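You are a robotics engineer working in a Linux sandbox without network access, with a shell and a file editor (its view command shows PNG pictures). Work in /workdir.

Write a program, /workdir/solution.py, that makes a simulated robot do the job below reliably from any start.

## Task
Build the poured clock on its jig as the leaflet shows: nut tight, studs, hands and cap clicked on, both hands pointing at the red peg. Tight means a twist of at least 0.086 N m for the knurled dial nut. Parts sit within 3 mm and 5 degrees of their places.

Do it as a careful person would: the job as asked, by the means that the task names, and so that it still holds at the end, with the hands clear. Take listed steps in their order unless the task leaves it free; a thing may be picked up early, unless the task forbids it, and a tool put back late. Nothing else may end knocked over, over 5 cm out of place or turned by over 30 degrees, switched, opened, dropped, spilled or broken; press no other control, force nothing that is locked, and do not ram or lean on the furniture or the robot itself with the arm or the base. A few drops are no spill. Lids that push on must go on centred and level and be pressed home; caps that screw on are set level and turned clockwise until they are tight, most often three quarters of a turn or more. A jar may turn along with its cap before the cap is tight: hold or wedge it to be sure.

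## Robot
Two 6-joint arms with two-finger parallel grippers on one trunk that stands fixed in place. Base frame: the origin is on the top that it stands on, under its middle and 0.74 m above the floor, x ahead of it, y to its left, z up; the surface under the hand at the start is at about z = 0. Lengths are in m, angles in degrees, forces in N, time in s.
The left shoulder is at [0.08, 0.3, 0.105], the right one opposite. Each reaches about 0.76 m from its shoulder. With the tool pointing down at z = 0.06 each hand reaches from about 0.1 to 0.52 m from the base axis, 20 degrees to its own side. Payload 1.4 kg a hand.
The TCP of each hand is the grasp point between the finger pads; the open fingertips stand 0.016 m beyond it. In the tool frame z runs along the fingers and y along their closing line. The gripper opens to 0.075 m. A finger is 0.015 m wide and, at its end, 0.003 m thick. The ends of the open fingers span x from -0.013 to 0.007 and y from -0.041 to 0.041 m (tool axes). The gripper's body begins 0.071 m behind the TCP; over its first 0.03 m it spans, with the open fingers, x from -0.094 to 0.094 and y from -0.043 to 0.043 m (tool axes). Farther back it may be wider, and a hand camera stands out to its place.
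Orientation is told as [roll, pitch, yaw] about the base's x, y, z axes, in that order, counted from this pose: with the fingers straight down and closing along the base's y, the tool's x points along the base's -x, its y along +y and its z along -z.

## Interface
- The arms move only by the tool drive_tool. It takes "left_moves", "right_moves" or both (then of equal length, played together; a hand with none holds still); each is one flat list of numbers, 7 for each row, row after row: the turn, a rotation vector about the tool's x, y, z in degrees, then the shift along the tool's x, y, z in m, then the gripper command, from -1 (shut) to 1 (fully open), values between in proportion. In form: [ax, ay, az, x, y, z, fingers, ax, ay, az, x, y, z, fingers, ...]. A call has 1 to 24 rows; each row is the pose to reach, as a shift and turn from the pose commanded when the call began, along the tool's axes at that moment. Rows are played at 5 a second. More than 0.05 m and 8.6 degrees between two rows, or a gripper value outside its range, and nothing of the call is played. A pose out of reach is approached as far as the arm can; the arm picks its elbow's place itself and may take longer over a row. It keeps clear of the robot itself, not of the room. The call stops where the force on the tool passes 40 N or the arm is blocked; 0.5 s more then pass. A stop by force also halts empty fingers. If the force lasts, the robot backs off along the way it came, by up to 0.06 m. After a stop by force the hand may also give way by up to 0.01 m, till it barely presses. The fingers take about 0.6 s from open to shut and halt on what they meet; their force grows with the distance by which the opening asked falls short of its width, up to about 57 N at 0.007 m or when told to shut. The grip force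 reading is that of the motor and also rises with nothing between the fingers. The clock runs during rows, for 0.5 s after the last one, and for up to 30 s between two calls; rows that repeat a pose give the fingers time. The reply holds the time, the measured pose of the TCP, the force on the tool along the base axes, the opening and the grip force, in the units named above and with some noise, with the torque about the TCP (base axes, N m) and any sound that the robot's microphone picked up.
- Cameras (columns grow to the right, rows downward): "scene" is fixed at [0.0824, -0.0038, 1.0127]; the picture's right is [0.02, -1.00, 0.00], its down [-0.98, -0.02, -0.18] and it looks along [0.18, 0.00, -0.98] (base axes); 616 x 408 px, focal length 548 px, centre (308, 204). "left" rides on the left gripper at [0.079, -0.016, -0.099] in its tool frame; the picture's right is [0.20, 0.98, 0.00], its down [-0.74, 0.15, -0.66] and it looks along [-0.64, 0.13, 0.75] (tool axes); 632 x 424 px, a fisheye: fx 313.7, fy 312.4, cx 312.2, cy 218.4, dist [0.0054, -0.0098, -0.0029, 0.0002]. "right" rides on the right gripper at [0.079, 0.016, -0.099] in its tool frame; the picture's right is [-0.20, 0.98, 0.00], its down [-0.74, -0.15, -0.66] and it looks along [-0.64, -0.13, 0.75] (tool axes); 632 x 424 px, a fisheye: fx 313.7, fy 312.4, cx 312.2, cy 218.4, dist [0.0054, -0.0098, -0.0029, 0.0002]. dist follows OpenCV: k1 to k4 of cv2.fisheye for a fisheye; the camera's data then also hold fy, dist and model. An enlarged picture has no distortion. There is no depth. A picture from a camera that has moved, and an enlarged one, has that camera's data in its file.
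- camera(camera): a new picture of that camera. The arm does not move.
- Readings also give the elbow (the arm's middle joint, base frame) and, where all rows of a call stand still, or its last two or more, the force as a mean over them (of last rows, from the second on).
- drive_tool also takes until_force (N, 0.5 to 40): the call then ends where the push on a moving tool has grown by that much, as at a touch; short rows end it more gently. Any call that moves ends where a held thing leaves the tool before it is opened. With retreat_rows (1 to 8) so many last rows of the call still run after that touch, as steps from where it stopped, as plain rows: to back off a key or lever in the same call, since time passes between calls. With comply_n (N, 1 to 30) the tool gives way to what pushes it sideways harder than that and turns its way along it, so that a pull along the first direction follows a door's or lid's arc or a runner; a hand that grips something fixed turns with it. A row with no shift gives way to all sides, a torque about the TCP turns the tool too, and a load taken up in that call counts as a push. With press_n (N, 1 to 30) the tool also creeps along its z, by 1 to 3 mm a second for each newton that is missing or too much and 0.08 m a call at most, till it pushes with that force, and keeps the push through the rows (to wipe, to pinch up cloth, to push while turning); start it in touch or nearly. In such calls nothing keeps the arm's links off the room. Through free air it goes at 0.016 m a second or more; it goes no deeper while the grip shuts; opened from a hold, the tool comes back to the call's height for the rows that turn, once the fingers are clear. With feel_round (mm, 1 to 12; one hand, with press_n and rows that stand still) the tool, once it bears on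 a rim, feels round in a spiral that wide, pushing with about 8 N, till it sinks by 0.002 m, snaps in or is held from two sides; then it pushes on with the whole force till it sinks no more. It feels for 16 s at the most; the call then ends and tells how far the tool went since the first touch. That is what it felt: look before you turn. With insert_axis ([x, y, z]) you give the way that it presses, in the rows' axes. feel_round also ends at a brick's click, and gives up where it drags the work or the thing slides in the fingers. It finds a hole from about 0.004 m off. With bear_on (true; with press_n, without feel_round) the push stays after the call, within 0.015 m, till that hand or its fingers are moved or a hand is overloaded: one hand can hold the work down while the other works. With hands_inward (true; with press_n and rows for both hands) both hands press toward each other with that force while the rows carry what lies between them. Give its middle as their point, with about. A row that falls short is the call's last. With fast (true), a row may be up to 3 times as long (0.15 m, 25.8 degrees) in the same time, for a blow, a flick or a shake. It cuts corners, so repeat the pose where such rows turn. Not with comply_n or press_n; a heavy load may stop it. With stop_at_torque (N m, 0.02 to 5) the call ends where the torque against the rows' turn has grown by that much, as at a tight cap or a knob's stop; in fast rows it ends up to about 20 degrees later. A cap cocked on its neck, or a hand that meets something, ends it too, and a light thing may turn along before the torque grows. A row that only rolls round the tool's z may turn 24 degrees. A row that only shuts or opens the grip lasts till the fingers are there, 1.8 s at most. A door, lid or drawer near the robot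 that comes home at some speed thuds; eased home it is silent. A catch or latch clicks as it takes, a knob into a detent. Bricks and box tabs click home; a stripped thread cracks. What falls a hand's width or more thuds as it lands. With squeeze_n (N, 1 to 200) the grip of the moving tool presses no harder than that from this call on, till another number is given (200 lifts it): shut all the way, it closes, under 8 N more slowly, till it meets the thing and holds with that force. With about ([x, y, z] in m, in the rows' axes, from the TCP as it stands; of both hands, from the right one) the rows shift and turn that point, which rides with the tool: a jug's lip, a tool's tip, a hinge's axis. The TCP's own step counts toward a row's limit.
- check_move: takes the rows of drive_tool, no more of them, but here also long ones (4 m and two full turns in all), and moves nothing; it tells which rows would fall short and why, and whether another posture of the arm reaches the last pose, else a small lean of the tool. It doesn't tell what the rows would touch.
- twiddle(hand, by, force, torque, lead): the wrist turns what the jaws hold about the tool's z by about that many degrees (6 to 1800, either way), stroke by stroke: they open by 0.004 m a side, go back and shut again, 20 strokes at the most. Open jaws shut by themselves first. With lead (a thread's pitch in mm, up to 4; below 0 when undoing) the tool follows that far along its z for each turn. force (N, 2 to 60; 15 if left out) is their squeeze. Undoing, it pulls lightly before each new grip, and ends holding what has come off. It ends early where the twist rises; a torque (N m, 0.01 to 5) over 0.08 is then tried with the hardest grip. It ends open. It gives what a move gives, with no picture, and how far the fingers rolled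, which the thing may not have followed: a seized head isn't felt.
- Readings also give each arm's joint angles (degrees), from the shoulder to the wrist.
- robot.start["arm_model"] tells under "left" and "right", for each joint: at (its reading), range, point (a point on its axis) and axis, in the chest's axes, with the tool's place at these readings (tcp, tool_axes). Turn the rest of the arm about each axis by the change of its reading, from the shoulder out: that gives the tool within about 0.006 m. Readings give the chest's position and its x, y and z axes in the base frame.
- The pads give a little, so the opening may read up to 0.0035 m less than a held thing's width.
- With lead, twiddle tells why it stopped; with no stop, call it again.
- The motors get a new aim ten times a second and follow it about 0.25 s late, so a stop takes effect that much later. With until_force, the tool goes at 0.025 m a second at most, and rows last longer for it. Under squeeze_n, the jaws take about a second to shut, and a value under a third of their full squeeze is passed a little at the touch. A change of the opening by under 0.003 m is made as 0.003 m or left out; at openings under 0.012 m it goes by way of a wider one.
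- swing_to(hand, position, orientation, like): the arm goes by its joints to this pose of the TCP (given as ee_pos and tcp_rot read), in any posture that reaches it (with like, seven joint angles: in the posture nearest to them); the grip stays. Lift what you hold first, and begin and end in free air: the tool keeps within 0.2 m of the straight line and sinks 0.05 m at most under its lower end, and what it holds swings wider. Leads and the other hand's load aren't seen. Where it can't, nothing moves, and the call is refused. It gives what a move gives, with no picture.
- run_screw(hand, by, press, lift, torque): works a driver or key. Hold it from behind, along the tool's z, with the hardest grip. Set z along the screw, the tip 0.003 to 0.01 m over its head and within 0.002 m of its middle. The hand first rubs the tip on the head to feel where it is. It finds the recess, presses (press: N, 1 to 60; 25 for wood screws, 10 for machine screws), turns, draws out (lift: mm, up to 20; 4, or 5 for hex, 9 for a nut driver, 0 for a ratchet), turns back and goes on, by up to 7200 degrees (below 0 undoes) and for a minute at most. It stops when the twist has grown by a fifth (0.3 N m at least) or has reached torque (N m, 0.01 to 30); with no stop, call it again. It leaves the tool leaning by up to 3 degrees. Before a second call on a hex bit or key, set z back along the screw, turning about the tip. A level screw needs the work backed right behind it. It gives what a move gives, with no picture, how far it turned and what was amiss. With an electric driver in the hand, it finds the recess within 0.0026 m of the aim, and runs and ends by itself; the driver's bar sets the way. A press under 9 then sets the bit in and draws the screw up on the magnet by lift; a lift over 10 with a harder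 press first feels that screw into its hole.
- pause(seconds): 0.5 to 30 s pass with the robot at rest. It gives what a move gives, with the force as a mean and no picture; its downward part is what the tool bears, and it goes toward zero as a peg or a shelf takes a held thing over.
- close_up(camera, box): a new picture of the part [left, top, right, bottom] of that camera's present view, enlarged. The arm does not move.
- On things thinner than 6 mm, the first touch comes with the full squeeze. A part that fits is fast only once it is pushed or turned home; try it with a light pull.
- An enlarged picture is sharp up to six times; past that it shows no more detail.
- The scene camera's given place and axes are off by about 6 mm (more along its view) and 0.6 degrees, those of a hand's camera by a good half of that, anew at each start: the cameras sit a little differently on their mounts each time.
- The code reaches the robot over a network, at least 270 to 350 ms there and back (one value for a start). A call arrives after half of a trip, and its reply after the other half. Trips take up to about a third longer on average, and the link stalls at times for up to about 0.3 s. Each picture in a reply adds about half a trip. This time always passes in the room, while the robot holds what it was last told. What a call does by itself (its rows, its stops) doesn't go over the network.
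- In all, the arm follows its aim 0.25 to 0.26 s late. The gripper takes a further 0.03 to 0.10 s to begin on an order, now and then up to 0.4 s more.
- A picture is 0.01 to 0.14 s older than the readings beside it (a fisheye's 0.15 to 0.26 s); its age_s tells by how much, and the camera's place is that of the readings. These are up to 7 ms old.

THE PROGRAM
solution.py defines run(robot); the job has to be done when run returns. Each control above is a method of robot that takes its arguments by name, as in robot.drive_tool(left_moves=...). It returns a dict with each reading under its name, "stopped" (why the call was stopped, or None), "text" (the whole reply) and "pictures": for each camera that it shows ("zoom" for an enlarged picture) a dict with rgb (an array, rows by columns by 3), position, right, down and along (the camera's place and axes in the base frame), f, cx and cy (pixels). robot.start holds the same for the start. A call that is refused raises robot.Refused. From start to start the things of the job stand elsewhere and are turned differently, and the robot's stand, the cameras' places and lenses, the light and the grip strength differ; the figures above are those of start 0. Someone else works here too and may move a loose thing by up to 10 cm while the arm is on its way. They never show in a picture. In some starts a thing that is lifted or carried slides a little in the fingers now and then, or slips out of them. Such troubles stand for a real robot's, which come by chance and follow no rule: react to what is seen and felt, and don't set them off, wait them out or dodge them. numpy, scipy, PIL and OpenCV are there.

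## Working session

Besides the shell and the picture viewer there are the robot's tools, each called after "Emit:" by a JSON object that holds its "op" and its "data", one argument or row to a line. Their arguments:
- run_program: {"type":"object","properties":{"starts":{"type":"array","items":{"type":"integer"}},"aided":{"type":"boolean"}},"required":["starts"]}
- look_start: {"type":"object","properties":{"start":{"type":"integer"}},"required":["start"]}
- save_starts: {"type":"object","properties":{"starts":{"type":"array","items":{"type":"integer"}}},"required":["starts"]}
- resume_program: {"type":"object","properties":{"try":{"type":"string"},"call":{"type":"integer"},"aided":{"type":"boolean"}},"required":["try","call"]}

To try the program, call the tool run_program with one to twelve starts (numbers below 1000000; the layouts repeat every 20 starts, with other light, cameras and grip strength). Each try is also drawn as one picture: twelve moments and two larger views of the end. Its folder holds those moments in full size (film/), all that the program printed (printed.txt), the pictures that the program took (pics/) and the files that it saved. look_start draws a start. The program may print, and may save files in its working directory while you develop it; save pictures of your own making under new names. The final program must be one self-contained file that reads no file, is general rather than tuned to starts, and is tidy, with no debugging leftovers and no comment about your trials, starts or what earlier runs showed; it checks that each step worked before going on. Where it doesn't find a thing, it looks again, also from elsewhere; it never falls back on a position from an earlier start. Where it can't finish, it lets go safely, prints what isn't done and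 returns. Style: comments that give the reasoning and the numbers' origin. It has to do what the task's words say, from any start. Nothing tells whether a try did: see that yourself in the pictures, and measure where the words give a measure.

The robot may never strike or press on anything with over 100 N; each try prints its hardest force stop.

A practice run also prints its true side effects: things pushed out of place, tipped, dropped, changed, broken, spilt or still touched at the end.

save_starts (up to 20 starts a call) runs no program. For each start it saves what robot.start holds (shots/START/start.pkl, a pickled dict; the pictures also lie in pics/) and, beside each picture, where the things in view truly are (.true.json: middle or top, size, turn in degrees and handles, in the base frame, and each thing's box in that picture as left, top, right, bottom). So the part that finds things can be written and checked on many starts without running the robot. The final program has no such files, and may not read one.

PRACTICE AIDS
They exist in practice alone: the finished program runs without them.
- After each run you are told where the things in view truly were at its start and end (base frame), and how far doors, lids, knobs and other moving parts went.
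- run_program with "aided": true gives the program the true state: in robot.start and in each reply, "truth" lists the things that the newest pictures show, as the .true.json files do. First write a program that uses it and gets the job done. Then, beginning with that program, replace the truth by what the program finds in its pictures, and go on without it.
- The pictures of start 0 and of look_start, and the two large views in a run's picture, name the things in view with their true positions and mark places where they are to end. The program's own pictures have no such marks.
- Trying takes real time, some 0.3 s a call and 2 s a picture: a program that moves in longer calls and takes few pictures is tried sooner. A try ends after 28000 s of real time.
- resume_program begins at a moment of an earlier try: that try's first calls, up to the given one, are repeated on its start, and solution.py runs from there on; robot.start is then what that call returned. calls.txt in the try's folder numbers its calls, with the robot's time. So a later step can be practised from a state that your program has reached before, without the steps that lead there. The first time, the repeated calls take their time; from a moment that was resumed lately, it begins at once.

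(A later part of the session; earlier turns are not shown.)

```bash
cd /workdir && wc -l src/*.py && cat build.sh full.py
```

```text
   227 src/a_core.py
   153 src/b_calib.py
   230 src/c_arm.py
   257 src/d_fit.py
    48 src/e_parts.py
    52 src/f_survey.py
   210 src/g_find.py
   471 src/h_bench.py
   292 src/i_steps.py
  1940 total
#!/bin/bash
# build.sh [extra.py]: dev build; build.sh final: final build
cd /workdir
if [ "$1" = final ]; then python3 mkfinal.py; else cat src/*.py dev.py $1 > solution.py; fi
python3 -m py_compile solution.py
def run(robot): dev_run(robot)
```

```bash
cd /workdir && cat src/i_steps.py
```

```text
# ---------------------------------------------------------------- mounting a part

def line_up(bench, arm, seat, mark, height):
    """Bring the load to a height over its seat, and return the seat as it is seen from here.

    mark is a thing that is fixed to the seat. Both it and the load are measured in the same picture, so that
    the arm's own errors cancel.
    """
    for _ in range(3):
        edges = bench.look(arm, [arm.load] + [mark], 3 * MM)
        beside = [thing for thing in bench.fixed if thing.kind.name != "board"]
        bench.check_hold(arm, edges, beside)
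        hidden_by = [arm.load] + [thing for thing in beside if thing.kind is not mark.kind]
        score, pose = fit(edges, mark.shape, [mark.pose], 4 * MM, [0, 0, mark.shape is JIG, 2, 2, 0], hidden_by)
        if score < SEEN:
            raise Lost(f"the seat of the {arm.load.kind.name} is not where it was")
        seat, mark.pose = pose @ mark.pose.inv() @ seat, pose
        goal = seat @ arm.load.held.inv()
        miss = length(flat(goal.p - arm.pose.p))
        note("line up", score, seat.p * 1000, (goal.p - arm.pose.p) * 1000, turn_of(goal.R @ arm.pose.R.T))
        if miss > 0.3 * MM:
            arm.go(goal.moved(UP * height), shake=0.4)
        if miss < 1.5 * MM:
            break
    return seat


def feel_round(arm, _):
    """The robot's own search, for a hub whose bore has caught the shaft: circling only drags that round the shaft."""
    arm.drive(([0.0] * 6 + [arm.fingers]) * 3, press_n=3, feel_round=3, insert_axis=(-UP @ arm.read_pose.R).tolist())
    arm.aim = None


def sinks(arm, seat, height, searches):
    """Lower the load to a height over its seat, past a rim that could stop it; tells whether it got there.

    Friction leaves the hand up to 1.5 mm high; each height is chosen 3.5 mm or more under its rim.
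    """
    goal = (seat @ arm.load.held.inv()).moved(UP * height)

    def is_down():
        return arm.pose.p[2] - goal.p[2] < 2.1 * MM
    arm.go(goal, stride=1.5 * MM, touch=True, shake=0.3)
    note("sink", height * 1000, (arm.pose.p - goal.p) * 1000, arm.reading("wrist_force"))
    if not is_down() and arm.pose.p[2] - goal.p[2] < 3.5 * MM:
        arm.go(goal.moved(-UP * 1.5 * MM), touch=True, shake=0.3)
        note("  circled nudge", (arm.pose.p - goal.p) * 1000, arm.reading("wrist_force"))
    for seek in searches:
        if not is_down():
            # Bearing on the rim with 2 mm of command, about 4 N, the part can slide.
            arm.go(bearing_on := Pose(flat(goal.p, arm.pose.p[2] - 2 * MM), goal.R), touch=True)
            seek(arm, bearing_on)
            arm.go(goal, stride=1.5 * MM, touch=True, shake=0.3)
            note("  circled " + seek.__name__, height * 1000, (arm.pose.p - goal.p) * 1000, arm.reading("wrist_force"))
    return is_down()


def lay(bench, arm, goal):
    """Set the load down; past its last rim nothing can hold it up."""
    arm.go(goal.moved(-UP * 0.5 * MM), stride=1.5 * MM, touch=True, shake=0.3)
    note("laid", (arm.pose.p - goal.p) * 1000, arm.reading("wrist_force"))
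    return True


def lay_face(bench, arm, goal):
    """The pinch lets the face tilt, so its peg hole can be left on the peg's tip, 8 mm up: then it is swung to and fro."""
    face = arm.load
    seat = goal @ face.held
    for swing in (0, 2, -2, 4, -4):
        lay(bench, arm, about(seat.p, UP * swing) @ goal)
        bench.check_hold(arm)
        note("face flat", face.pose.p * 1000, tilt_of(face.pose), (face.pose @ [PEG_RADIUS * MM, 0, 0])[2] * 1000)
        if max(face.pose.p[2], (face.pose @ [PEG_RADIUS * MM, 0, 0])[2]) < seat.p[2] + 4 * MM:
            return True
    return False


def press(bench, arm, goal):
    """Press the load home; tells whether it snapped.

    That takes about 15 N, and the soft arm gives 2 N for each mm of command. From 25 N on, a push on a stud would
    tip the face over the jig's posts.
    """
    for depth in np.arange(1, 17, 1.25) * MM:
        if bench.cell.snapped or arm.reading("wrist_force")[2] > 21 or arm.pose.p[2] < goal.p[2] - 3 * MM:
            break
        arm.go(goal.moved(-UP * depth), touch=True)
    note("pressed", depth * 1000, arm.reading("wrist_force"), (arm.pose.p - goal.p) * 1000, int(bench.cell.snapped))
    return bench.cell.snapped


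def mount(bench, name, seat, mark, looks, rims, finish):
    """Fetch a part, put it on its seat and see that it sits there.

    looks: the heights (mm) at which it is lined up; rims: the further heights that it has to sink to.
    """
    arm, seat = bench.fetch(name, [seat @ Pose(R=turn(UP * yaw)) for yaw in range(0, 360, KINDS[name].period or 15)])
    thing, bench.cell.snapped = arm.load, False
    arm.travel((seat @ thing.held.inv()).moved(UP * (looks[0] + 2) * MM), shake=0.4)
    # Only a part that is held for pressing stays put in the fingers under the 8 N of the robot's own search.
    searches = [circle] if finish is not press else [feel_round] if thing.kind.period else [circle, feel_round]
    for _ in range(3):
        for height in (*looks, *rims):
            if height != looks[0] and not sinks(arm, seat, height * MM, searches):
                break
            if height in looks:
                seat = line_up(bench, arm, seat, mark, height * MM)
        else:
            if finish(bench, arm, seat @ thing.held.inv()):
                bench.release(arm)
                thing.pose, thing.floor = seat, seat.p[2]
                # What has snapped home is fast, even if the light leaves its outline faint.
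                bench.spot(arm, thing, 2.5 * MM, needed=0 if bench.cell.snapped else SEEN)
                bench.fixed.append(thing)
                return thing
        arm.go((seat @ thing.held.inv()).moved(UP * looks[0] * MM), stride=3 * MM, shake=0.4)
    raise Stuck(f"the {name} does not go onto its seat")


# ---------------------------------------------------------------- the leaflet's steps

def on_shaft(bench, height):
    """The pose at this height (mm) over the movement's underside, on its axis and facing the red peg."""
    pegged = (bench.mounted("face") or [bench.the("jig")])[0]
    return Pose(bench.the("movement").pose.p + UP * height * MM, turn(UP * bearing(pegged.pose.R[:, 0])))


def as_mark(thing, shape=None):
    return Thing(thing.kind, thing.pose, shape=shape)


def shaft_mark(bench):
    """The shaft with all that is mounted on it over the face."""
    bodies = [(0, 0, SHAFT_PROFILE)] + [drum(radius, z, z + height) for name, radius, z, height in [
        ("nut", 10.8, NUT_SEAT, 8), ("hour hand", 7.5, HOUR_SEAT, 7.6), ("minute hand", 7.5, MINUTE_SEAT, 7.6)]
        if bench.mounted(name)]
    return as_mark(bench.the("movement"), Shape(bodies, spacing=0.5))


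# Heights over the movement's underside (mm). The nut first rests on the thread's start, 4 mm over its seat.
WASHER_SEAT, FACE_SEAT, NUT_SEAT, NUT_START, HOUR_SEAT, MINUTE_SEAT, CAP_SEAT = 16, 20, 25, 29, 34, 41.7, 49.5


def mount_movement(bench):
    jig = bench.the("jig")
    mount(bench, "movement", jig.pose.moved(UP * 18 * MM), as_mark(jig), [12], [4], lay)


def mount_washer(bench):
    mount(bench, "washer", on_shaft(bench, WASHER_SEAT), as_mark(bench.the("movement")), [42, 21], [13], lay)


def mount_face(bench):
    mount(bench, "face", on_shaft(bench, FACE_SEAT), as_mark(bench.the("jig")), [39], [17, 10, 3], lay_face)


def start_nut(bench):
    mount(bench, "nut", on_shaft(bench, NUT_START), shaft_mark(bench), [29, 8], [0.5], lay)


def nut_strokes(bench, point):
    """The arm, lean and yaws (clockwise) of the longest stroke round the nut; an upright hand is preferred."""
    strokes = []
    for arm, lean in itertools.product(bench.cell.arms.values(), (0, 8, 16, 24)):
        planner = bench.planner(arm, bench.the("nut"))
        yaws = bearing(arm.outward(point)) + np.arange(105, -106, -7)
        for free, run in itertools.groupby(yaws, lambda yaw: planner.cost(tips_at(point, yaw, lean), 0.031) < 4):
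            strokes.append((arm, lean, list(run) if free else []))
    return max(strokes, key=lambda stroke: len(stroke[2]) - stroke[1] - 20 * length(stroke[0].outward(point)))


def nut_height(bench, arm):
    """Measure the shaft and the nut on it; returns how far the nut still stands over its seat."""
    nut, movement = bench.the("nut"), bench.the("movement")
    edges, hidden_by = bench.look(arm, [nut], 0.012), bench.mounted("face")
    poses = [movement.pose.moved(UP * z * MM) for z in np.arange(-1, 2.1, 0.5)]
    score, shaft = fit(edges, SHAFT, poses, 3 * MM, [0, 0, 0, 1, 1, 1], hidden_by + [nut])
    poses = [shaft.moved(UP * z * MM) for z in np.arange(NUT_SEAT - 1, NUT_START + 3, 0.5)]
    nut_score, nut.pose = fit(edges, NUT, poses, 0.3 * MM, [0, 0, 0, 0.1, 0.1, 1], [Thing(None, shaft, shape=SHAFT)])
    note("nut", score, nut_score, shaft.p * 1000, (nut.pose.p - shaft.p) * 1000)
    if min(score, nut_score) < SEEN:
        raise Lost("the nut is not seen on the shaft")
    return nut.pose.p[2] - shaft.p[2] - NUT_SEAT * MM


def tighten_nut(bench):
    """Turn the nut down stroke by stroke, till the twist stops the hand twice running with the nut on the face.

    The stop is set a good third over the 0.086 N m that count as tight, and goes by the twist beyond the joints'
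    friction. The nut takes six turns; the fingers stay level with its middle all the way.
    """
    nut = bench.the("nut")
    arm, lean, yaws = nut_strokes(bench, on_shaft(bench, NUT_SEAT + 2).p)
    arm, height = bench.use(arm.hand), on_shaft(bench, NUT_SEAT + 2).p[2]
    note("strokes", arm.hand, lean, yaws[0], yaws[-1])

    def grips(yaws):
        return [tips_at(flat(nut.pose.p, height), yaw, lean) for yaw in yaws]
    arm.travel(grips(yaws)[0].moved(UP * 0.016), 0.031, shake=0.3)
    nut_height(bench, arm)
    arm.go(grips(yaws)[0], stride=3 * MM, shake=0.3)
    turned, stops = 0.0, 0
    while turned < 4000:
        arm.set_fingers(0, 7, squeeze_n=nut.kind.squeeze)
        if abs(arm.width - nut.kind.width) > 3 * MM:
            raise Lost("the fingers have missed the nut")
        first = arm.pose
        # Once it has stopped, the nut is tried again with a new grip and at under half the speed.
        stroke = np.arange(yaws[0], yaws[0] - 60, -3) if stops else yaws
        stopped = arm.go(*grips(stroke[1:]), touch=True, stop_at_torque=0.12)["stopped"]
        angle = (bearing(first.R[:, 1]) - bearing(arm.pose.R[:, 1]) + 20) % 360 - 20
        turned, stops = turned + max(angle, 20), stops + 1 if stopped else 0
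        note("stroke", angle, turned, stopped, arm.reading("ft_torque"), arm.reading("wrist_force"), arm.width * 1000)
        arm.set_fingers(0.031, 4)
        if stops > 1 and nut_height(bench, arm) < 0.8 * MM:
            arm.go(arm.pose.moved(UP * 0.022), stride=6 * MM)
            return
        arm.go(*grips([yaw for yaw in yaws[::-1] if yaw > yaws[0] - angle] or yaws[:1]), shake=0.3)
    raise Trouble("the nut does not get tight")


def mount_stud(bench):
    face = bench.the("face")
    holes = [face.pose @ Pose(np.array([x, y, 5]) * MM) for x, y in STUD_HOLES]
    seat = Pose(next(hole for hole in holes if gaps(hole.p + 4 * MM * UP, bench.mounted("stud")) > 0.01).p)
    mount(bench, "stud", seat, Thing(face.kind, seat, shape=HOLE), [7.5], [1], press)


def read_dial(bench, *hands):
    """Measure the face from above; returns by how many degrees each of these hands points past the peg's hole."""
    face = bench.the("face")
    arm = bench.use("left" if face.pose.p[1] > 0.07 else "right")
    bench.face_toward(arm, Thing(face.kind, on_shaft(bench, 50), shape=CAP), -4, beyond=0.03)
    edges, on_top = Edges(arm.close_up(face.pose @ FACE.points, 0)), [t for t in bench.fixed if t.pose.p[2] > face.pose.p[2]]
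    for thing in (face, *hands):
        poses = [about(thing.pose.p, UP * yaw) @ thing.pose for yaw in range(-20, 21, 2)]
        hidden_by = [other for other in on_top if other.pose.p[2] > thing.pose.p[2]]
        score, thing.pose = fit(edges, thing.shape, poses, 4 * MM, [0, 0, 3, 2, 2, 0], hidden_by)
        note("dial", thing.kind.name, score, thing.pose.p * 1000, bearing(thing.pose.R[:, 0]))
        if score < SEEN:
            raise Trouble(f"the {thing.kind.name} is not seen on the clock")
    return [wrap(bearing(hand.pose.R[:, 0]) - bearing(face.pose.R[:, 0])) for hand in hands]


def point_hand(bench, name):
    """See that a mounted hand points at the peg; if it is over 2 degrees off, turn it by its hub."""
    hand = bench.the(name)
    for _ in range(4):
        error, = read_dial(bench, hand)
        note("hand off by", error)
        if abs(error) < 2:
            return
        arm = bench.use("right")
        seat = about(hand.pose.p, -UP * error) @ hand.pose
        plan = bench.planner(arm, hand).plan(hand, upright_grips(hand), lambda held: [(0, seat)])
        if plan:
            bench.grip(arm, hand, *plan[:2])
            arm.go(about(hand.pose.p, -UP * error) @ arm.pose, touch=True, stop_at_torque=0.15)
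            note("turned", arm.reading("ft_torque"), arm.reading("wrist_force"))
            bench.release(arm)
    raise Trouble(f"the {name} does not point at the peg")


def mount_hand(bench, name, height, looks):
    mount(bench, name, on_shaft(bench, height), shaft_mark(bench), looks, [1], press)


def mount_cap(bench):
    mount(bench, "cap", on_shaft(bench, CAP_SEAT), shaft_mark(bench), [7.5], [1], press)


STEPS = [("movement in the nest", mount_movement), ("washer on the shaft", mount_washer),
         ("face on the shaft and the peg", mount_face), ("nut on the shaft", start_nut), ("nut tight", tighten_nut),
         *[(f"stud {number} clicked in", mount_stud) for number in (1, 2, 3, 4)],
         ("hour hand clicked on", lambda bench: mount_hand(bench, "hour hand", HOUR_SEAT, [23.5, 10.5])),
         ("minute hand clicked on", lambda bench: mount_hand(bench, "minute hand", MINUTE_SEAT, [15.5, 9.5])),
         ("cap clicked on", mount_cap)]


def attempt(bench, step):
    """Do a step; where it goes wrong, put down what is held and begin it again."""
    for _ in range(3):
        try:
            return step(bench)
        except (Lost, Stuck) as trouble:
            note("LOST", trouble)
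            bench.put_away()
            if isinstance(trouble, Lost):
                bench.look_round()
    return step(bench)
```

```bash
cd /workdir && cat src/h_bench.py
```

```text
# ---------------------------------------------------------------- choosing a grip

YAWS = range(-180, 180, 15)
TIP_CORNERS = np.array([[TIP_NEAR, 0, TIP_Z], [TIP_FAR, 0, TIP_Z]])
# For turning a part over: the point of the pads that takes it, and the middle of the round side that they take.
PAD, WAIST = TIP_CORNERS.mean(0) - 2.7 * MM * UP, 3.9 * MM * UP
LET_GO = 8 * MM  # how much wider than a part the fingers open to leave it


@functools.lru_cache(None)
def hand_points(opening):
    """Points on the fingers' edges and ends, close enough not to miss a pin, on the camera and on the body's far side."""
    points = []
    for up in np.r_[0, 2, 4:54:3, 54:70.1:1.5] * MM:
        far, thickness = finger_section(up)
        rim = (far, TIP_NEAR) if up > 0.02 else np.linspace(far, TIP_NEAR, 4 + int(up / 0.005))
        points += [(x, side * (opening / 2 + out), TIP_Z - up) for x in rim for side in (1, -1)
                   for out in np.linspace(0, thickness, 2 + int(thickness / 0.007))]
    points += [(x, y, z) for x, _, z in GRIPPER[3:5] for y in np.linspace(-0.03, 0.03, 13)]
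    points += [(-0.096, y, z) for y in np.linspace(-0.043, 0.043, 13) for z in np.arange(-0.11, -0.055, 0.004)]
    return np.array(points)


def tips_at(point, yaw, lean):
    """The tool pose whose fingertips cross the upright through point, with their lower corner level with it."""
    R = tool_axes(yaw, lean)
    near, far = TIP_CORNERS @ R.T
    crossing = far + (near - far) * (0.5 + 0.43 * np.sin(np.radians(lean)))
    return Pose(point - flat(crossing, min(near[2], far[2])), R)


def off_floor(pose, floor):
    """The tool pose, raised as far as the fingertips need to clear a floor."""
    return pose.moved(UP * max(floor + 1.2 * MM - (pose @ TIP_CORNERS)[:, 2].min(), 0))


def upright_grips(thing):
    """(cost, tool pose, opening) of the grips in which an upright thing can be mounted.

    A lean of 16 degrees suits the arms' reach best. The fingers keep off a hand's blade if they can.
    """
    kind = thing.kind
    if thing.shape is FACE:
        yield from face_grips(thing)
        return
    for yaw, lean in itertools.product(range(0, 360, 90) if kind.period == 90 else YAWS, (16, 8, 24, 0, 32, -12)):
        cost = abs(lean - 16) / 6 + 2 * (kind.period == 360 and abs(wrap(yaw, 180)) > 50)
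        for extra, gap in ((0, 12 * MM), (3, 7 * MM)):
            yield cost + extra, thing.pose @ tips_at(UP * kind.tips, yaw, lean), kind.width + gap


def face_grips(face):
    """The face is far wider than the jaws. One fingertip's corner goes into a stud hole, the other takes the rim."""
    lean, opening, depth = 35, 31 * MM, 5 * MM - face.kind.tips
    slope = np.tan(np.radians(lean))
    for hole, side in itertools.product(range(0, 360, 90), (90, -90)):
        R = tool_axes(hole + side, lean)
        # The corner is shifted so that the part of it that dips under the surface lies in the middle of the hole.
        corner = (heading(hole) * (0.062 + opening / 2) + UP * face.kind.tips
                  - heading(hole + side) * depth * (1 / slope - slope) / 2)
        yield 0, face.pose @ Pose(corner - R @ TIP_CORNERS[0], R), opening


def centred(thing, tool, pose):
    """A gripped thing's pose, shifted into the middle between the pads; only the face is not held round its axis."""
    across = tool.R[:, 1]
    return pose.moved(across * (across @ (tool.p - pose @ WAIST)) * (thing.shape is not FACE))


def pad_grips(thing, yaws, leans):
    """(cost, tool pose, opening) of grips that take a thing round its waist, however it rests."""
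    for yaw, lean, (cost, gap) in itertools.product(yaws, leans, ((0, 12 * MM), (3, 7 * MM))):
        R = tool_axes(yaw, lean)
        yield cost, off_floor(Pose(thing.pose @ WAIST - R @ PAD, R), thing.floor), thing.kind.width + gap


def turning_grips(thing, back=(-32, -28, -24, -20), forth=(36, 40, 44, 48)):
    """Grips from which leaning the hand the other way turns the thing toward upright.

    The fingers' far corners touch the table at a lean of -37 degrees, and the camera at 52.
    """
    if tilt_of(thing.pose) > 135:
        return list(pad_grips(thing, YAWS, (*back, *forth)))
    top = bearing(thing.pose.R[:, 2])
    return [*pad_grips(thing, [top], back), *pad_grips(thing, [top + 180], forth)]


def carrying_grips(thing):
    """Grips that only have to move a thing. The jaws swing a lying one round if they meet it askew."""
    if not thing.kind.tilts:
        return upright_grips(thing)
    return [(cost + 6 * abs(grip.R[:, 1] @ thing.pose.R[:, 2]), grip, opening)
            for cost, grip, opening in pad_grips(thing, YAWS, (0, 16, -16, -24, -32))]


def cheapest(options):
    """The options whose first entry, their cost, is finite, in order of that cost."""
    return sorted((option for option in options if option[0] < np.inf), key=lambda option: option[0])


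class Planner:
    """Rates the poses of one arm among the things as they stand now."""

    def __init__(self, arm, things):
        self.arm, self.things, self.costs, self.reachable = arm, things, {}, {}

    @staticmethod
    def key(pose):
        return (*np.round(pose.p / (2 * MM)), *np.round(pose.R[:, :2].ravel() * 30))

    def cost(self, pose, opening):
        """0 with 4 mm of room and 10 degrees to every joint's limit, more with less, infinite without."""
        key = (*self.key(pose), opening)
        if key not in self.costs:
            self.costs[key] = np.inf
            # The fingertips are meant to be near their floor, so their room is taken 4 mm higher. The rest of
            # the hand is not, and it is given twice the room.
            points = hand_points(opening)
            tips = points[:, 2] > TIP_Z - 0.012
            touching, higher = gaps(np.array([pose @ points, pose @ points + 4 * MM * UP]), self.things)
            room = min(higher[tips].min(), touching[~tips].min() / 2 + MM)
            if touching.min() > 0 and room > 0.8 * MM and touching[points[:, 2] < -0.02].min() > 3 * MM:
                slack = min(self.arm.slack(pose), self.arm.slack(pose.moved(UP * 0.025)))
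                twist = wrap(bearing(np.cross(pose.R[:, 1], UP)) - bearing(self.arm.outward(pose.p)))
                if slack > 1:
                    self.costs[key] = 2 * max(4 - room / MM, 0) + 0.3 * max(10 - slack, 0) + abs(twist) / 90
        return self.costs[key]

    def can_reach(self, pose):
        key = self.key(pose)
        if key not in self.reachable:
            self.reachable[key] = self.arm.can_reach(pose)
        return self.reachable[key]

    def plan(self, thing, grips, goals):
        """The cheapest (grip, opening, goal, tool pose there) that is clear at both ends, or None.

        goals gives (cost, pose of the thing) for each way that the thing may be held.
        """
        starts = [(extra + self.cost(grip, opening), grip, opening) for extra, grip, opening in grips]
        best, least = None, np.inf
        for cost, grip, opening in cheapest(starts):
            held = grip.inv() @ thing.pose
            for more, goal in cheapest(goals(held) if cost < least else []):
                if cost + more >= least:
                    break
                end = goal @ held.inv()
                total = cost + more + self.cost(end, thing.kind.width + LET_GO)
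                if total < least - 0.1 and self.can_reach(grip) and self.can_reach(end):
                    best, least = (grip, opening, goal, end), total
        note("plan", thing.kind.name, float(least), *((best[0], best[1] * 1000, best[3]) if best else ()))
        return best


# ---------------------------------------------------------------- the things on the table

SEEN = 0.3  # an outline's score from which a thing counts as seen; chance gives up to 0.2


class Bench:
    """Keeps track of the things, and finds, turns and takes the loose ones."""

    def __init__(self, cell):
        self.cell = cell
        self.fixed = []  # the jig, the board and what is mounted
        self.loose = {}  # by name: the sightings, likeliest first
        self.keep_out = []
        self.awkward = []  # places at which no useful grip was found
        pictures = tour(cell)
        calibrate(cell, pictures)
        self.sort_out(pictures)

    def mounted(self, name):
        return [thing for thing in self.fixed if thing.kind.name == name]

    def others(self, thing=None):
        """All things but this one, without the unlikely sightings."""
        likely = [other for name, seen in self.loose.items() for other in seen[:KINDS[name].count - len(self.mounted(name))]]
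        return [other for other in self.fixed + likely if other is not thing]

    def hiding(self, thing):
        return [other for other in self.others(thing) if other.kind.name != "board" or thing.floor > 0]

    def sort_out(self, pictures):
        """Find all that is not mounted yet."""
        overview, self.loose = Overview(pictures, self.cell.arms), {}
        for name, kind in KINDS.items():
            if len(self.mounted(name)) < kind.count:
                # What has slipped from the fingers may lie on the mounted face.
                levels = [kind.level] + [0.048] * len(self.mounted("face"))
                self.loose[name] = overview.find(kind, self.others(), levels)
            if name in ("jig", "board") and self.loose.get(name):
                self.fixed.append(self.loose.pop(name)[0])
        for board in self.mounted("board"):
            # Past the board's far edge stand the leaflet and other things that the outlines do not cover.
            edge = (board.pose @ BOARD.points)[:, 0].max() / MM + 25
            self.keep_out = [Thing(None, Pose(), shape=Shape(blocks=[(oblong(edge, 900, -900, 900), 0, 75)], spacing=500))]

    def look_round(self):
        self.sort_out(tour(self.cell))

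    def the(self, name):
        """The jig, the board or a part that is mounted."""
        if not self.mounted(name):
            self.look_round()
        if not self.mounted(name):
            raise Trouble(f"the {name} is nowhere to be seen")
        return self.mounted(name)[0]

    def planner(self, arm, thing):
        return Planner(arm, self.others(thing) + self.keep_out)

    def use(self, hand):
        """This arm, with the other one out of its way."""
        other = self.cell.arms["left" if hand == "right" else "right"]
        if other.side * other.pose.p[1] < 0.35:
            park(other)
        return self.cell.arms[hand]

    # ------------------------------------------------------------ looking

    def look(self, arm, things, margin):
        """A close-up of as much of the things as lies near the hand."""
        points = np.vstack([thing.pose @ thing.shape.points for thing in things])
        distance = np.linalg.norm(points - arm.pose.p, axis=1)
        return Edges(arm.close_up(points[distance < max(0.085, np.percentile(distance, 20))], margin + 2 * MM))

    def spot(self, arm, thing, reach, needed=SEEN, yaws=(0,)):
        """Measure a resting thing anew; it is lost if it is not within reach."""
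        aslant = thing.shape is MOVEMENT and tilt_of(thing.pose) > 1
        spread = [2 * aslant, 2 * aslant, 3 * bool(thing.kind.period or tilt_of(thing.pose) > 1), 3, 3, 1.0 * aslant]
        poses = [about(thing.pose.p, UP * yaw) @ thing.pose for yaw in yaws]
        score, pose = fit(self.look(arm, [thing], reach), thing.shape, poses, reach, spread, self.hiding(thing))
        note("spot", thing.kind.name, score, pose.p * 1000, tilt_of(pose), (pose.p - thing.pose.p) * 1000)
        if score < needed:
            raise Lost(f"the {thing.kind.name} is not where it was seen")
        thing.pose = pose

    def face_toward(self, arm, thing, lean, beyond=0.0):
        """Bring the camera to a clear view of a thing; the more the hand leans, the flatter is the view.

        beyond: how far the fingertips stand past the thing, so that they hide less of it.
        """
        planner = self.planner(arm, thing)
        over, views = flat(thing.middle, (thing.pose @ thing.shape.points)[:, 2].max() + 0.015), []
        for yaw, other_lean in itertools.product(YAWS, range(-16, 45, 12)):
            pose = tips_at(over + heading(yaw) * beyond, yaw, other_lean)
            sight = np.linspace(over - 0.018 * UP, pose @ arm.eye.p, 40)[3:]
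            hidden = gaps(sight, planner.things).min() < 2 * MM
            views.append((abs(other_lean - lean) / 6 + 4 * hidden + planner.cost(pose, 0.05), pose))
        view = next((pose for _, pose in cheapest(views) if arm.can_reach(pose)), None)
        if view is None:
            raise Lost(f"the {thing.kind.name} is out of reach")
        arm.travel(view, FULL_OPENING if thing.kind.width > 0.025 else 0.05)

    def posture(self, arm, thing):
        """Find how a part rests that can tumble. A view from above places it; a flat one shows which end is up."""
        kind, place, hidden_by = thing.kind, flat(thing.middle, thing.floor), self.hiding(thing)
        choices = [[pose] for pose in upright_poses(kind, place, np.eye(3), self.fixed)]
        choices += [[kind.resting(place, turn(UP * yaw) @ turn([0, 90, 0])) for yaw in YAWS[i:i + 4]] for i in range(0, 24, 4)]
        choices += [[kind.resting(place, turn([0, 180, 0]))]] * (180 in kind.tilts)
        spread, views = [0, 0, 10, 3, 3, 0], []
        for lean in (8, 44):
            self.face_toward(arm, thing, lean)
            views.append(self.look(arm, [thing], 10 * MM))
        verdicts = []
        for poses in choices:
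            steep = fit(views[0], kind.shape, poses, 10 * MM, spread, hidden_by)
            low = fit(views[1], kind.shape, [steep[1]], 4 * MM, spread, hidden_by)
            evidence = sum(explained(edges, kind.shape, *entry, hidden_by) for edges, entry in zip(views, (steep, low)))
            verdicts.append((evidence, steep[0], low[0], steep[1]))
        _, *scores, pose = max(verdicts, key=lambda verdict: verdict[0])
        note("posture", kind.name, *scores, pose.p * 1000, tilt_of(pose), (pose.p - thing.pose.p) * 1000, np.sort([v[0] for v in verdicts])[:-3:-1])
        # Two chance fits on the face's swirls are no thing; a true one gets 0.6 or more in a view.
        if min(scores) < CHANCE or sum(scores) < 1:
            raise Lost(f"the {kind.name} is not where it was seen")
        thing.pose = pose

    def examine(self, arm, thing):
        """Go and see in close-ups whether a sighting is true, and how the thing rests."""
        kind = thing.kind
        if kind.tilts:
            self.posture(arm, thing)
        else:
            self.face_toward(arm, thing, 8)
            self.spot(arm, thing, 10 * MM, yaws=(0, -5, 5) if kind.period else (0,))
        if any(length(flat(other.middle - thing.middle)) < 0.7 * kind.width for other in self.mounted(kind.name)):
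            raise Lost(f"that {kind.name} is mounted already")
        thing.lay = thing.pose

    def locate(self, name):
        """The arm for a thing of this name, and the thing as it rests now; looks round again if none is seen."""
        for _ in range(3):
            for thing in list(self.loose[name]):
                arm = self.use("left" if thing.pose.p[1] > 0.14 or name == "face" else "right")
                try:
                    self.examine(arm, thing)
                    return arm, thing
                except Lost:
                    self.loose[name].remove(thing)
            self.look_round()
        raise Trouble(f"the {name} is nowhere to be seen")

    def check_hold(self, arm, edges=None, hidden_by=()):
        """Measure how the load sits in the fingers. If it has slid, it has gone down and swung about the pads."""
        thing = arm.load
        thing.pose = arm.pose @ thing.held
        edges = edges or self.look(arm, [thing], 4 * MM)
        tool = edges.picture.tool
        before, across = centred(thing, tool, tool @ thing.held), unit(flat(tool.R[:, 1]))
        frame, spread = np.column_stack([np.cross(across, UP), across, UP]), [1.5, 1.5, 1, 0.4, 0.3, 0.3]
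        score, pose = refine([edges], thing.shape, before, spread, hidden_by, frame=frame)
        note("hold", thing.kind.name, score, frame.T @ (pose.p - before.p) * 1000, frame.T @ turn_of(pose.R @ before.R.T))
        if score < 0.68 + 0.07 * bool(thing.kind.period):
            slid = [(about(tool @ PAD, swing * across) @ before).moved(-UP * drop * MM)
                    for swing in range(-30, 31, 6) for drop in np.arange(-2, 7, 0.5)]
            fits = [refine([edges], thing.shape, start, spread, hidden_by, frame=frame)
                    for start in search(edges, thing.shape, slid, 0, hidden_by)[:3]]
            if thing.kind.period:  # the face also sags and a hand rolls, which moves their far edges a long way
                loose = [3, 3, 2, 1, 1, 3] if thing.shape is FACE else [3, 3, 3, 1, 0.3, 1]
                fits.append(refine([edges], thing.shape, before, loose, hidden_by, FAR_REACHES, frame))
            other_score, other = max(fits, key=lambda entry: entry[0], default=(0, pose))
            if other_score > max(score + (0.04 if thing.kind.period else 0.1), SEEN):
                score, pose = other_score, other
                note("NOTE slid", thing.kind.name, score, frame.T @ (pose.p - before.p) * 1000, frame.T @ turn_of(pose.R @ before.R.T))
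        thing.held = tool.inv() @ pose
        thing.pose = tool @ thing.held

    # ------------------------------------------------------------ taking and leaving

    def grip(self, arm, thing, grip, opening, square=True):
        """Shut the fingers on the thing, looking at it again on the way down. square: the pads meet it squarely."""
        kind, local = thing.kind, thing.pose.inv() @ grip
        hover = 8 * MM + min((thing.pose @ thing.shape.points)[:, 2].max() - (grip @ TIP_CORNERS)[:, 2].min(), 0.014)
        arm.travel(grip.moved(UP * hover), opening, shake=0.3)
        self.spot(arm, thing, 5 * MM)
        grip = thing.pose @ local
        arm.go(grip.moved(UP * (hover - 3 * MM)), shake=0.3)
        arm.go(grip.moved(-UP * 0.5 * MM), stride=2 * MM, touch=True, shake=0.3)
        note("miss", (arm.pose.p - grip.p) * 1000)
        if arm.pose.p[2] - grip.p[2] > 2.2 * MM:
            raise Lost(f"the fingers do not get down to the {kind.name}")
        arm.set_fingers(0, 7, squeeze_n=kind.squeeze)
        note("width", arm.width * 1000)
        if not -5 * MM < arm.width - kind.width < 4 * MM:
            arm.set_fingers(opening, 4)
            raise Lost(f"the fingers have missed the {kind.name}")
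        thing.pose = centred(thing, arm.pose, thing.pose)
        if square:
            self.spot(arm, thing, 2 * MM, needed=0)
        arm.load, thing.held = thing, arm.pose.inv() @ thing.pose

    def take(self, arm, thing, grip, opening, square=True):
        self.grip(arm, thing, grip, opening, square)
        self.loose[thing.kind.name].remove(thing)
        arm.go(arm.pose.moved(UP * 0.014), stride=3.5 * MM)
        if square:
            self.check_hold(arm)

    def release(self, arm):
        """Stop pressing, open the fingers a little and rise off the thing."""
        thing = arm.load
        arm.go(arm.pose, touch=True)
        thing.pose, arm.load = arm.pose @ thing.held, None
        arm.set_fingers(0.031 if thing.shape is FACE else thing.kind.width + LET_GO, 4)
        arm.go(arm.pose.moved(UP * 0.022), stride=6 * MM)

    def clear_places(self, arm, thing):
        """The places nearest to a thing that are level and bare all round it, and where a hand can lean any way."""
        places, things = GRID[::20, ::20].reshape(-1, 3), self.others(thing) + self.keep_out
        places = [p for p in places if 0.19 < length(arm.outward(p)) < 0.33 and -0.48 < p[1] * -arm.side < 0.02
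                  and p[0] > 0.12 and length(p) > 0.175 and all(length(p - spot) > 0.04 for spot in self.awkward)]
        size = np.linalg.norm(thing.shape.points[:, :2], axis=1).max() + 0.016
        around, found = np.array([heading(angle) * size * part for angle in YAWS for part in (0.3, 0.65, 1)]), []
        for place in sorted(places, key=lambda p: length(p - thing.pose.p)):
            for z in (0, BOARD.blocks[0][2]):
                if gaps(flat(place, z + MM) + around, things).min() > 0 > gaps(flat(place, z - MM) + around, things).max():
                    found.append(flat(place, z))
        return found[:10]

    def resting_goals(self, arm, thing, tilt, planner):
        """For Planner.plan: poses in which to set a thing down, so that it settles at this tilt.

        A stud stands safely only in the rack. Anything that is still to be turned needs room for the next grip.
        """
        kind = thing.kind
        if kind.shape is FACE:  # it goes back where it lay, turned a good way toward the peg
            missing = bearing(self.the("jig").pose.R[:, 0]) - bearing(thing.lay.R[:, 0])
            return lambda held: [(abs(wrap(missing - angle)) / 20, about(thing.lay.p, UP * angle) @ thing.lay) for angle in YAWS]
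        holes = [hole for hole in rack_holes(self.the("board")) if gaps(hole + 4 * MM * UP, self.others(thing)) > 2 * MM]
        in_rack = kind.shape is STUD and tilt == 0
        places = holes if in_rack else self.clear_places(arm, thing)

        @functools.lru_cache(None)
        def next_cost(index, top):
            lying = Thing(kind, kind.resting(places[index], turn(UP * top) @ turn([0, 90, 0])), places[index][2])
            return min([20] + [planner.cost(grip, opening) for _, grip, opening in turning_grips(lying, [-28], [44])])

        def goals(held):
            misses = {lean: abs(tilt_of(Pose(R=tool_axes(0, lean)) @ held) - tilt) for lean in range(-32, 49, 4)}
            for lean, yaw in itertools.product(sorted(misses, key=lambda a: misses[a] + abs(a) / 50)[:5], YAWS):
                R = tool_axes(yaw, lean) @ held.R
                for index, place in enumerate(places if misses[lean] < 27 else ()):
                    goal = kind.resting(place, R)
                    if in_rack:  # the stem in the hole, and the head's lower edge on the rack
                        goal = Pose(place + flat(2.5 * MM * R[:, 2], 7 * MM * length(R[:2, 2])), R)
                    later = next_cost(index, round(bearing(R[:, 2]) / 15) * 15) if tilt == 90 else 0
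                    yield misses[lean] / 2 + later, off_floor(goal @ held.inv(), place[2]) @ held
        return goals

    def set_down(self, arm, goal, end):
        """Leave the load at a resting goal, with the tool at end; it becomes the first sighting of its kind."""
        thing = arm.load
        end = end.moved(flat(goal @ thing.kind.middle - end @ thing.held @ thing.kind.middle))
        arm.travel(end.moved(UP * 8 * MM), shake=0.3)
        arm.go(end.moved(-UP * MM), stride=1.5 * MM, touch=True, shake=0.3)
        if thing.shape is STUD and tilt_of(goal) < 45:
            circle(arm, end.moved(-UP * MM))
        note("set down", (arm.pose.p - end.p) * 1000, arm.reading("wrist_force"))
        self.release(arm)
        thing.floor = min(floors_at(thing.kind, thing.middle, self.fixed), key=lambda z: abs(z - goal.p[2]))
        if not thing.kind.tilts:
            thing.pose = Pose(flat(thing.pose.p, thing.floor), turn(UP * bearing(thing.pose.R[:, 0])))
        self.loose[thing.kind.name].insert(0, thing)

    def put_away(self):
        """Set down whatever is held at a clear place."""
        for arm in self.cell.arms.values():
            if arm.load is not None:
                thing = arm.load
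                arm.go(*arm.route(arm.pose)[:2])
                planner = self.planner(arm, thing)
                goals = self.resting_goals(arm, thing, round(tilt_of(arm.pose @ thing.held) / 90) * 90, planner)
                ends = [(cost + planner.cost(end := goal @ thing.held.inv(), thing.kind.width + LET_GO), goal, end)
                        for cost, goal in goals(thing.held)]
                for _, goal, end in cheapest(ends):
                    if planner.can_reach(end):
                        self.set_down(arm, goal, end)
                        break

    def fetch(self, name, seats):
        """Take a thing in a grip that suits one of the seats; returns the arm and that seat.

        A thing that has tumbled is turned a quarter at a time: taken with the hand leaning one way, and set down
        with it leaning the other way. A thing in a tight spot is first carried to a clear one.
        """
        for _ in range(8):
            arm, thing = self.locate(name)
            planner, tilt, square = self.planner(arm, thing), round(tilt_of(thing.pose) / 90) * 90, True
            if tilt == 0:
                plan = planner.plan(thing, upright_grips(thing), lambda held: [(0, seat) for seat in seats])
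                if plan:
                    self.take(arm, thing, *plan[:2])
                    return arm, plan[2]
            else:
                plan = planner.plan(thing, turning_grips(thing), self.resting_goals(arm, thing, tilt - 90, planner))
            if not plan:
                self.awkward.append(flat(thing.middle))
                plan, square = planner.plan(thing, carrying_grips(thing), self.resting_goals(arm, thing, tilt, planner)), tilt != 90
            if not plan:
                raise Trouble(f"there is no way to grip the {name}")
            self.take(arm, thing, *plan[:2], square)
            self.set_down(arm, *plan[2:])
        raise Trouble(f"the {name} does not come to stand upright")


def circle(arm, pose):
    """Rub round in a spiral from 3 mm out to the middle: a part that rests on a rim drops in on the way."""
    arm.go(*[pose.moved(heading(90 * row) * 3 * MM * (1 - row / 22)) for row in range(23)], touch=True)
```

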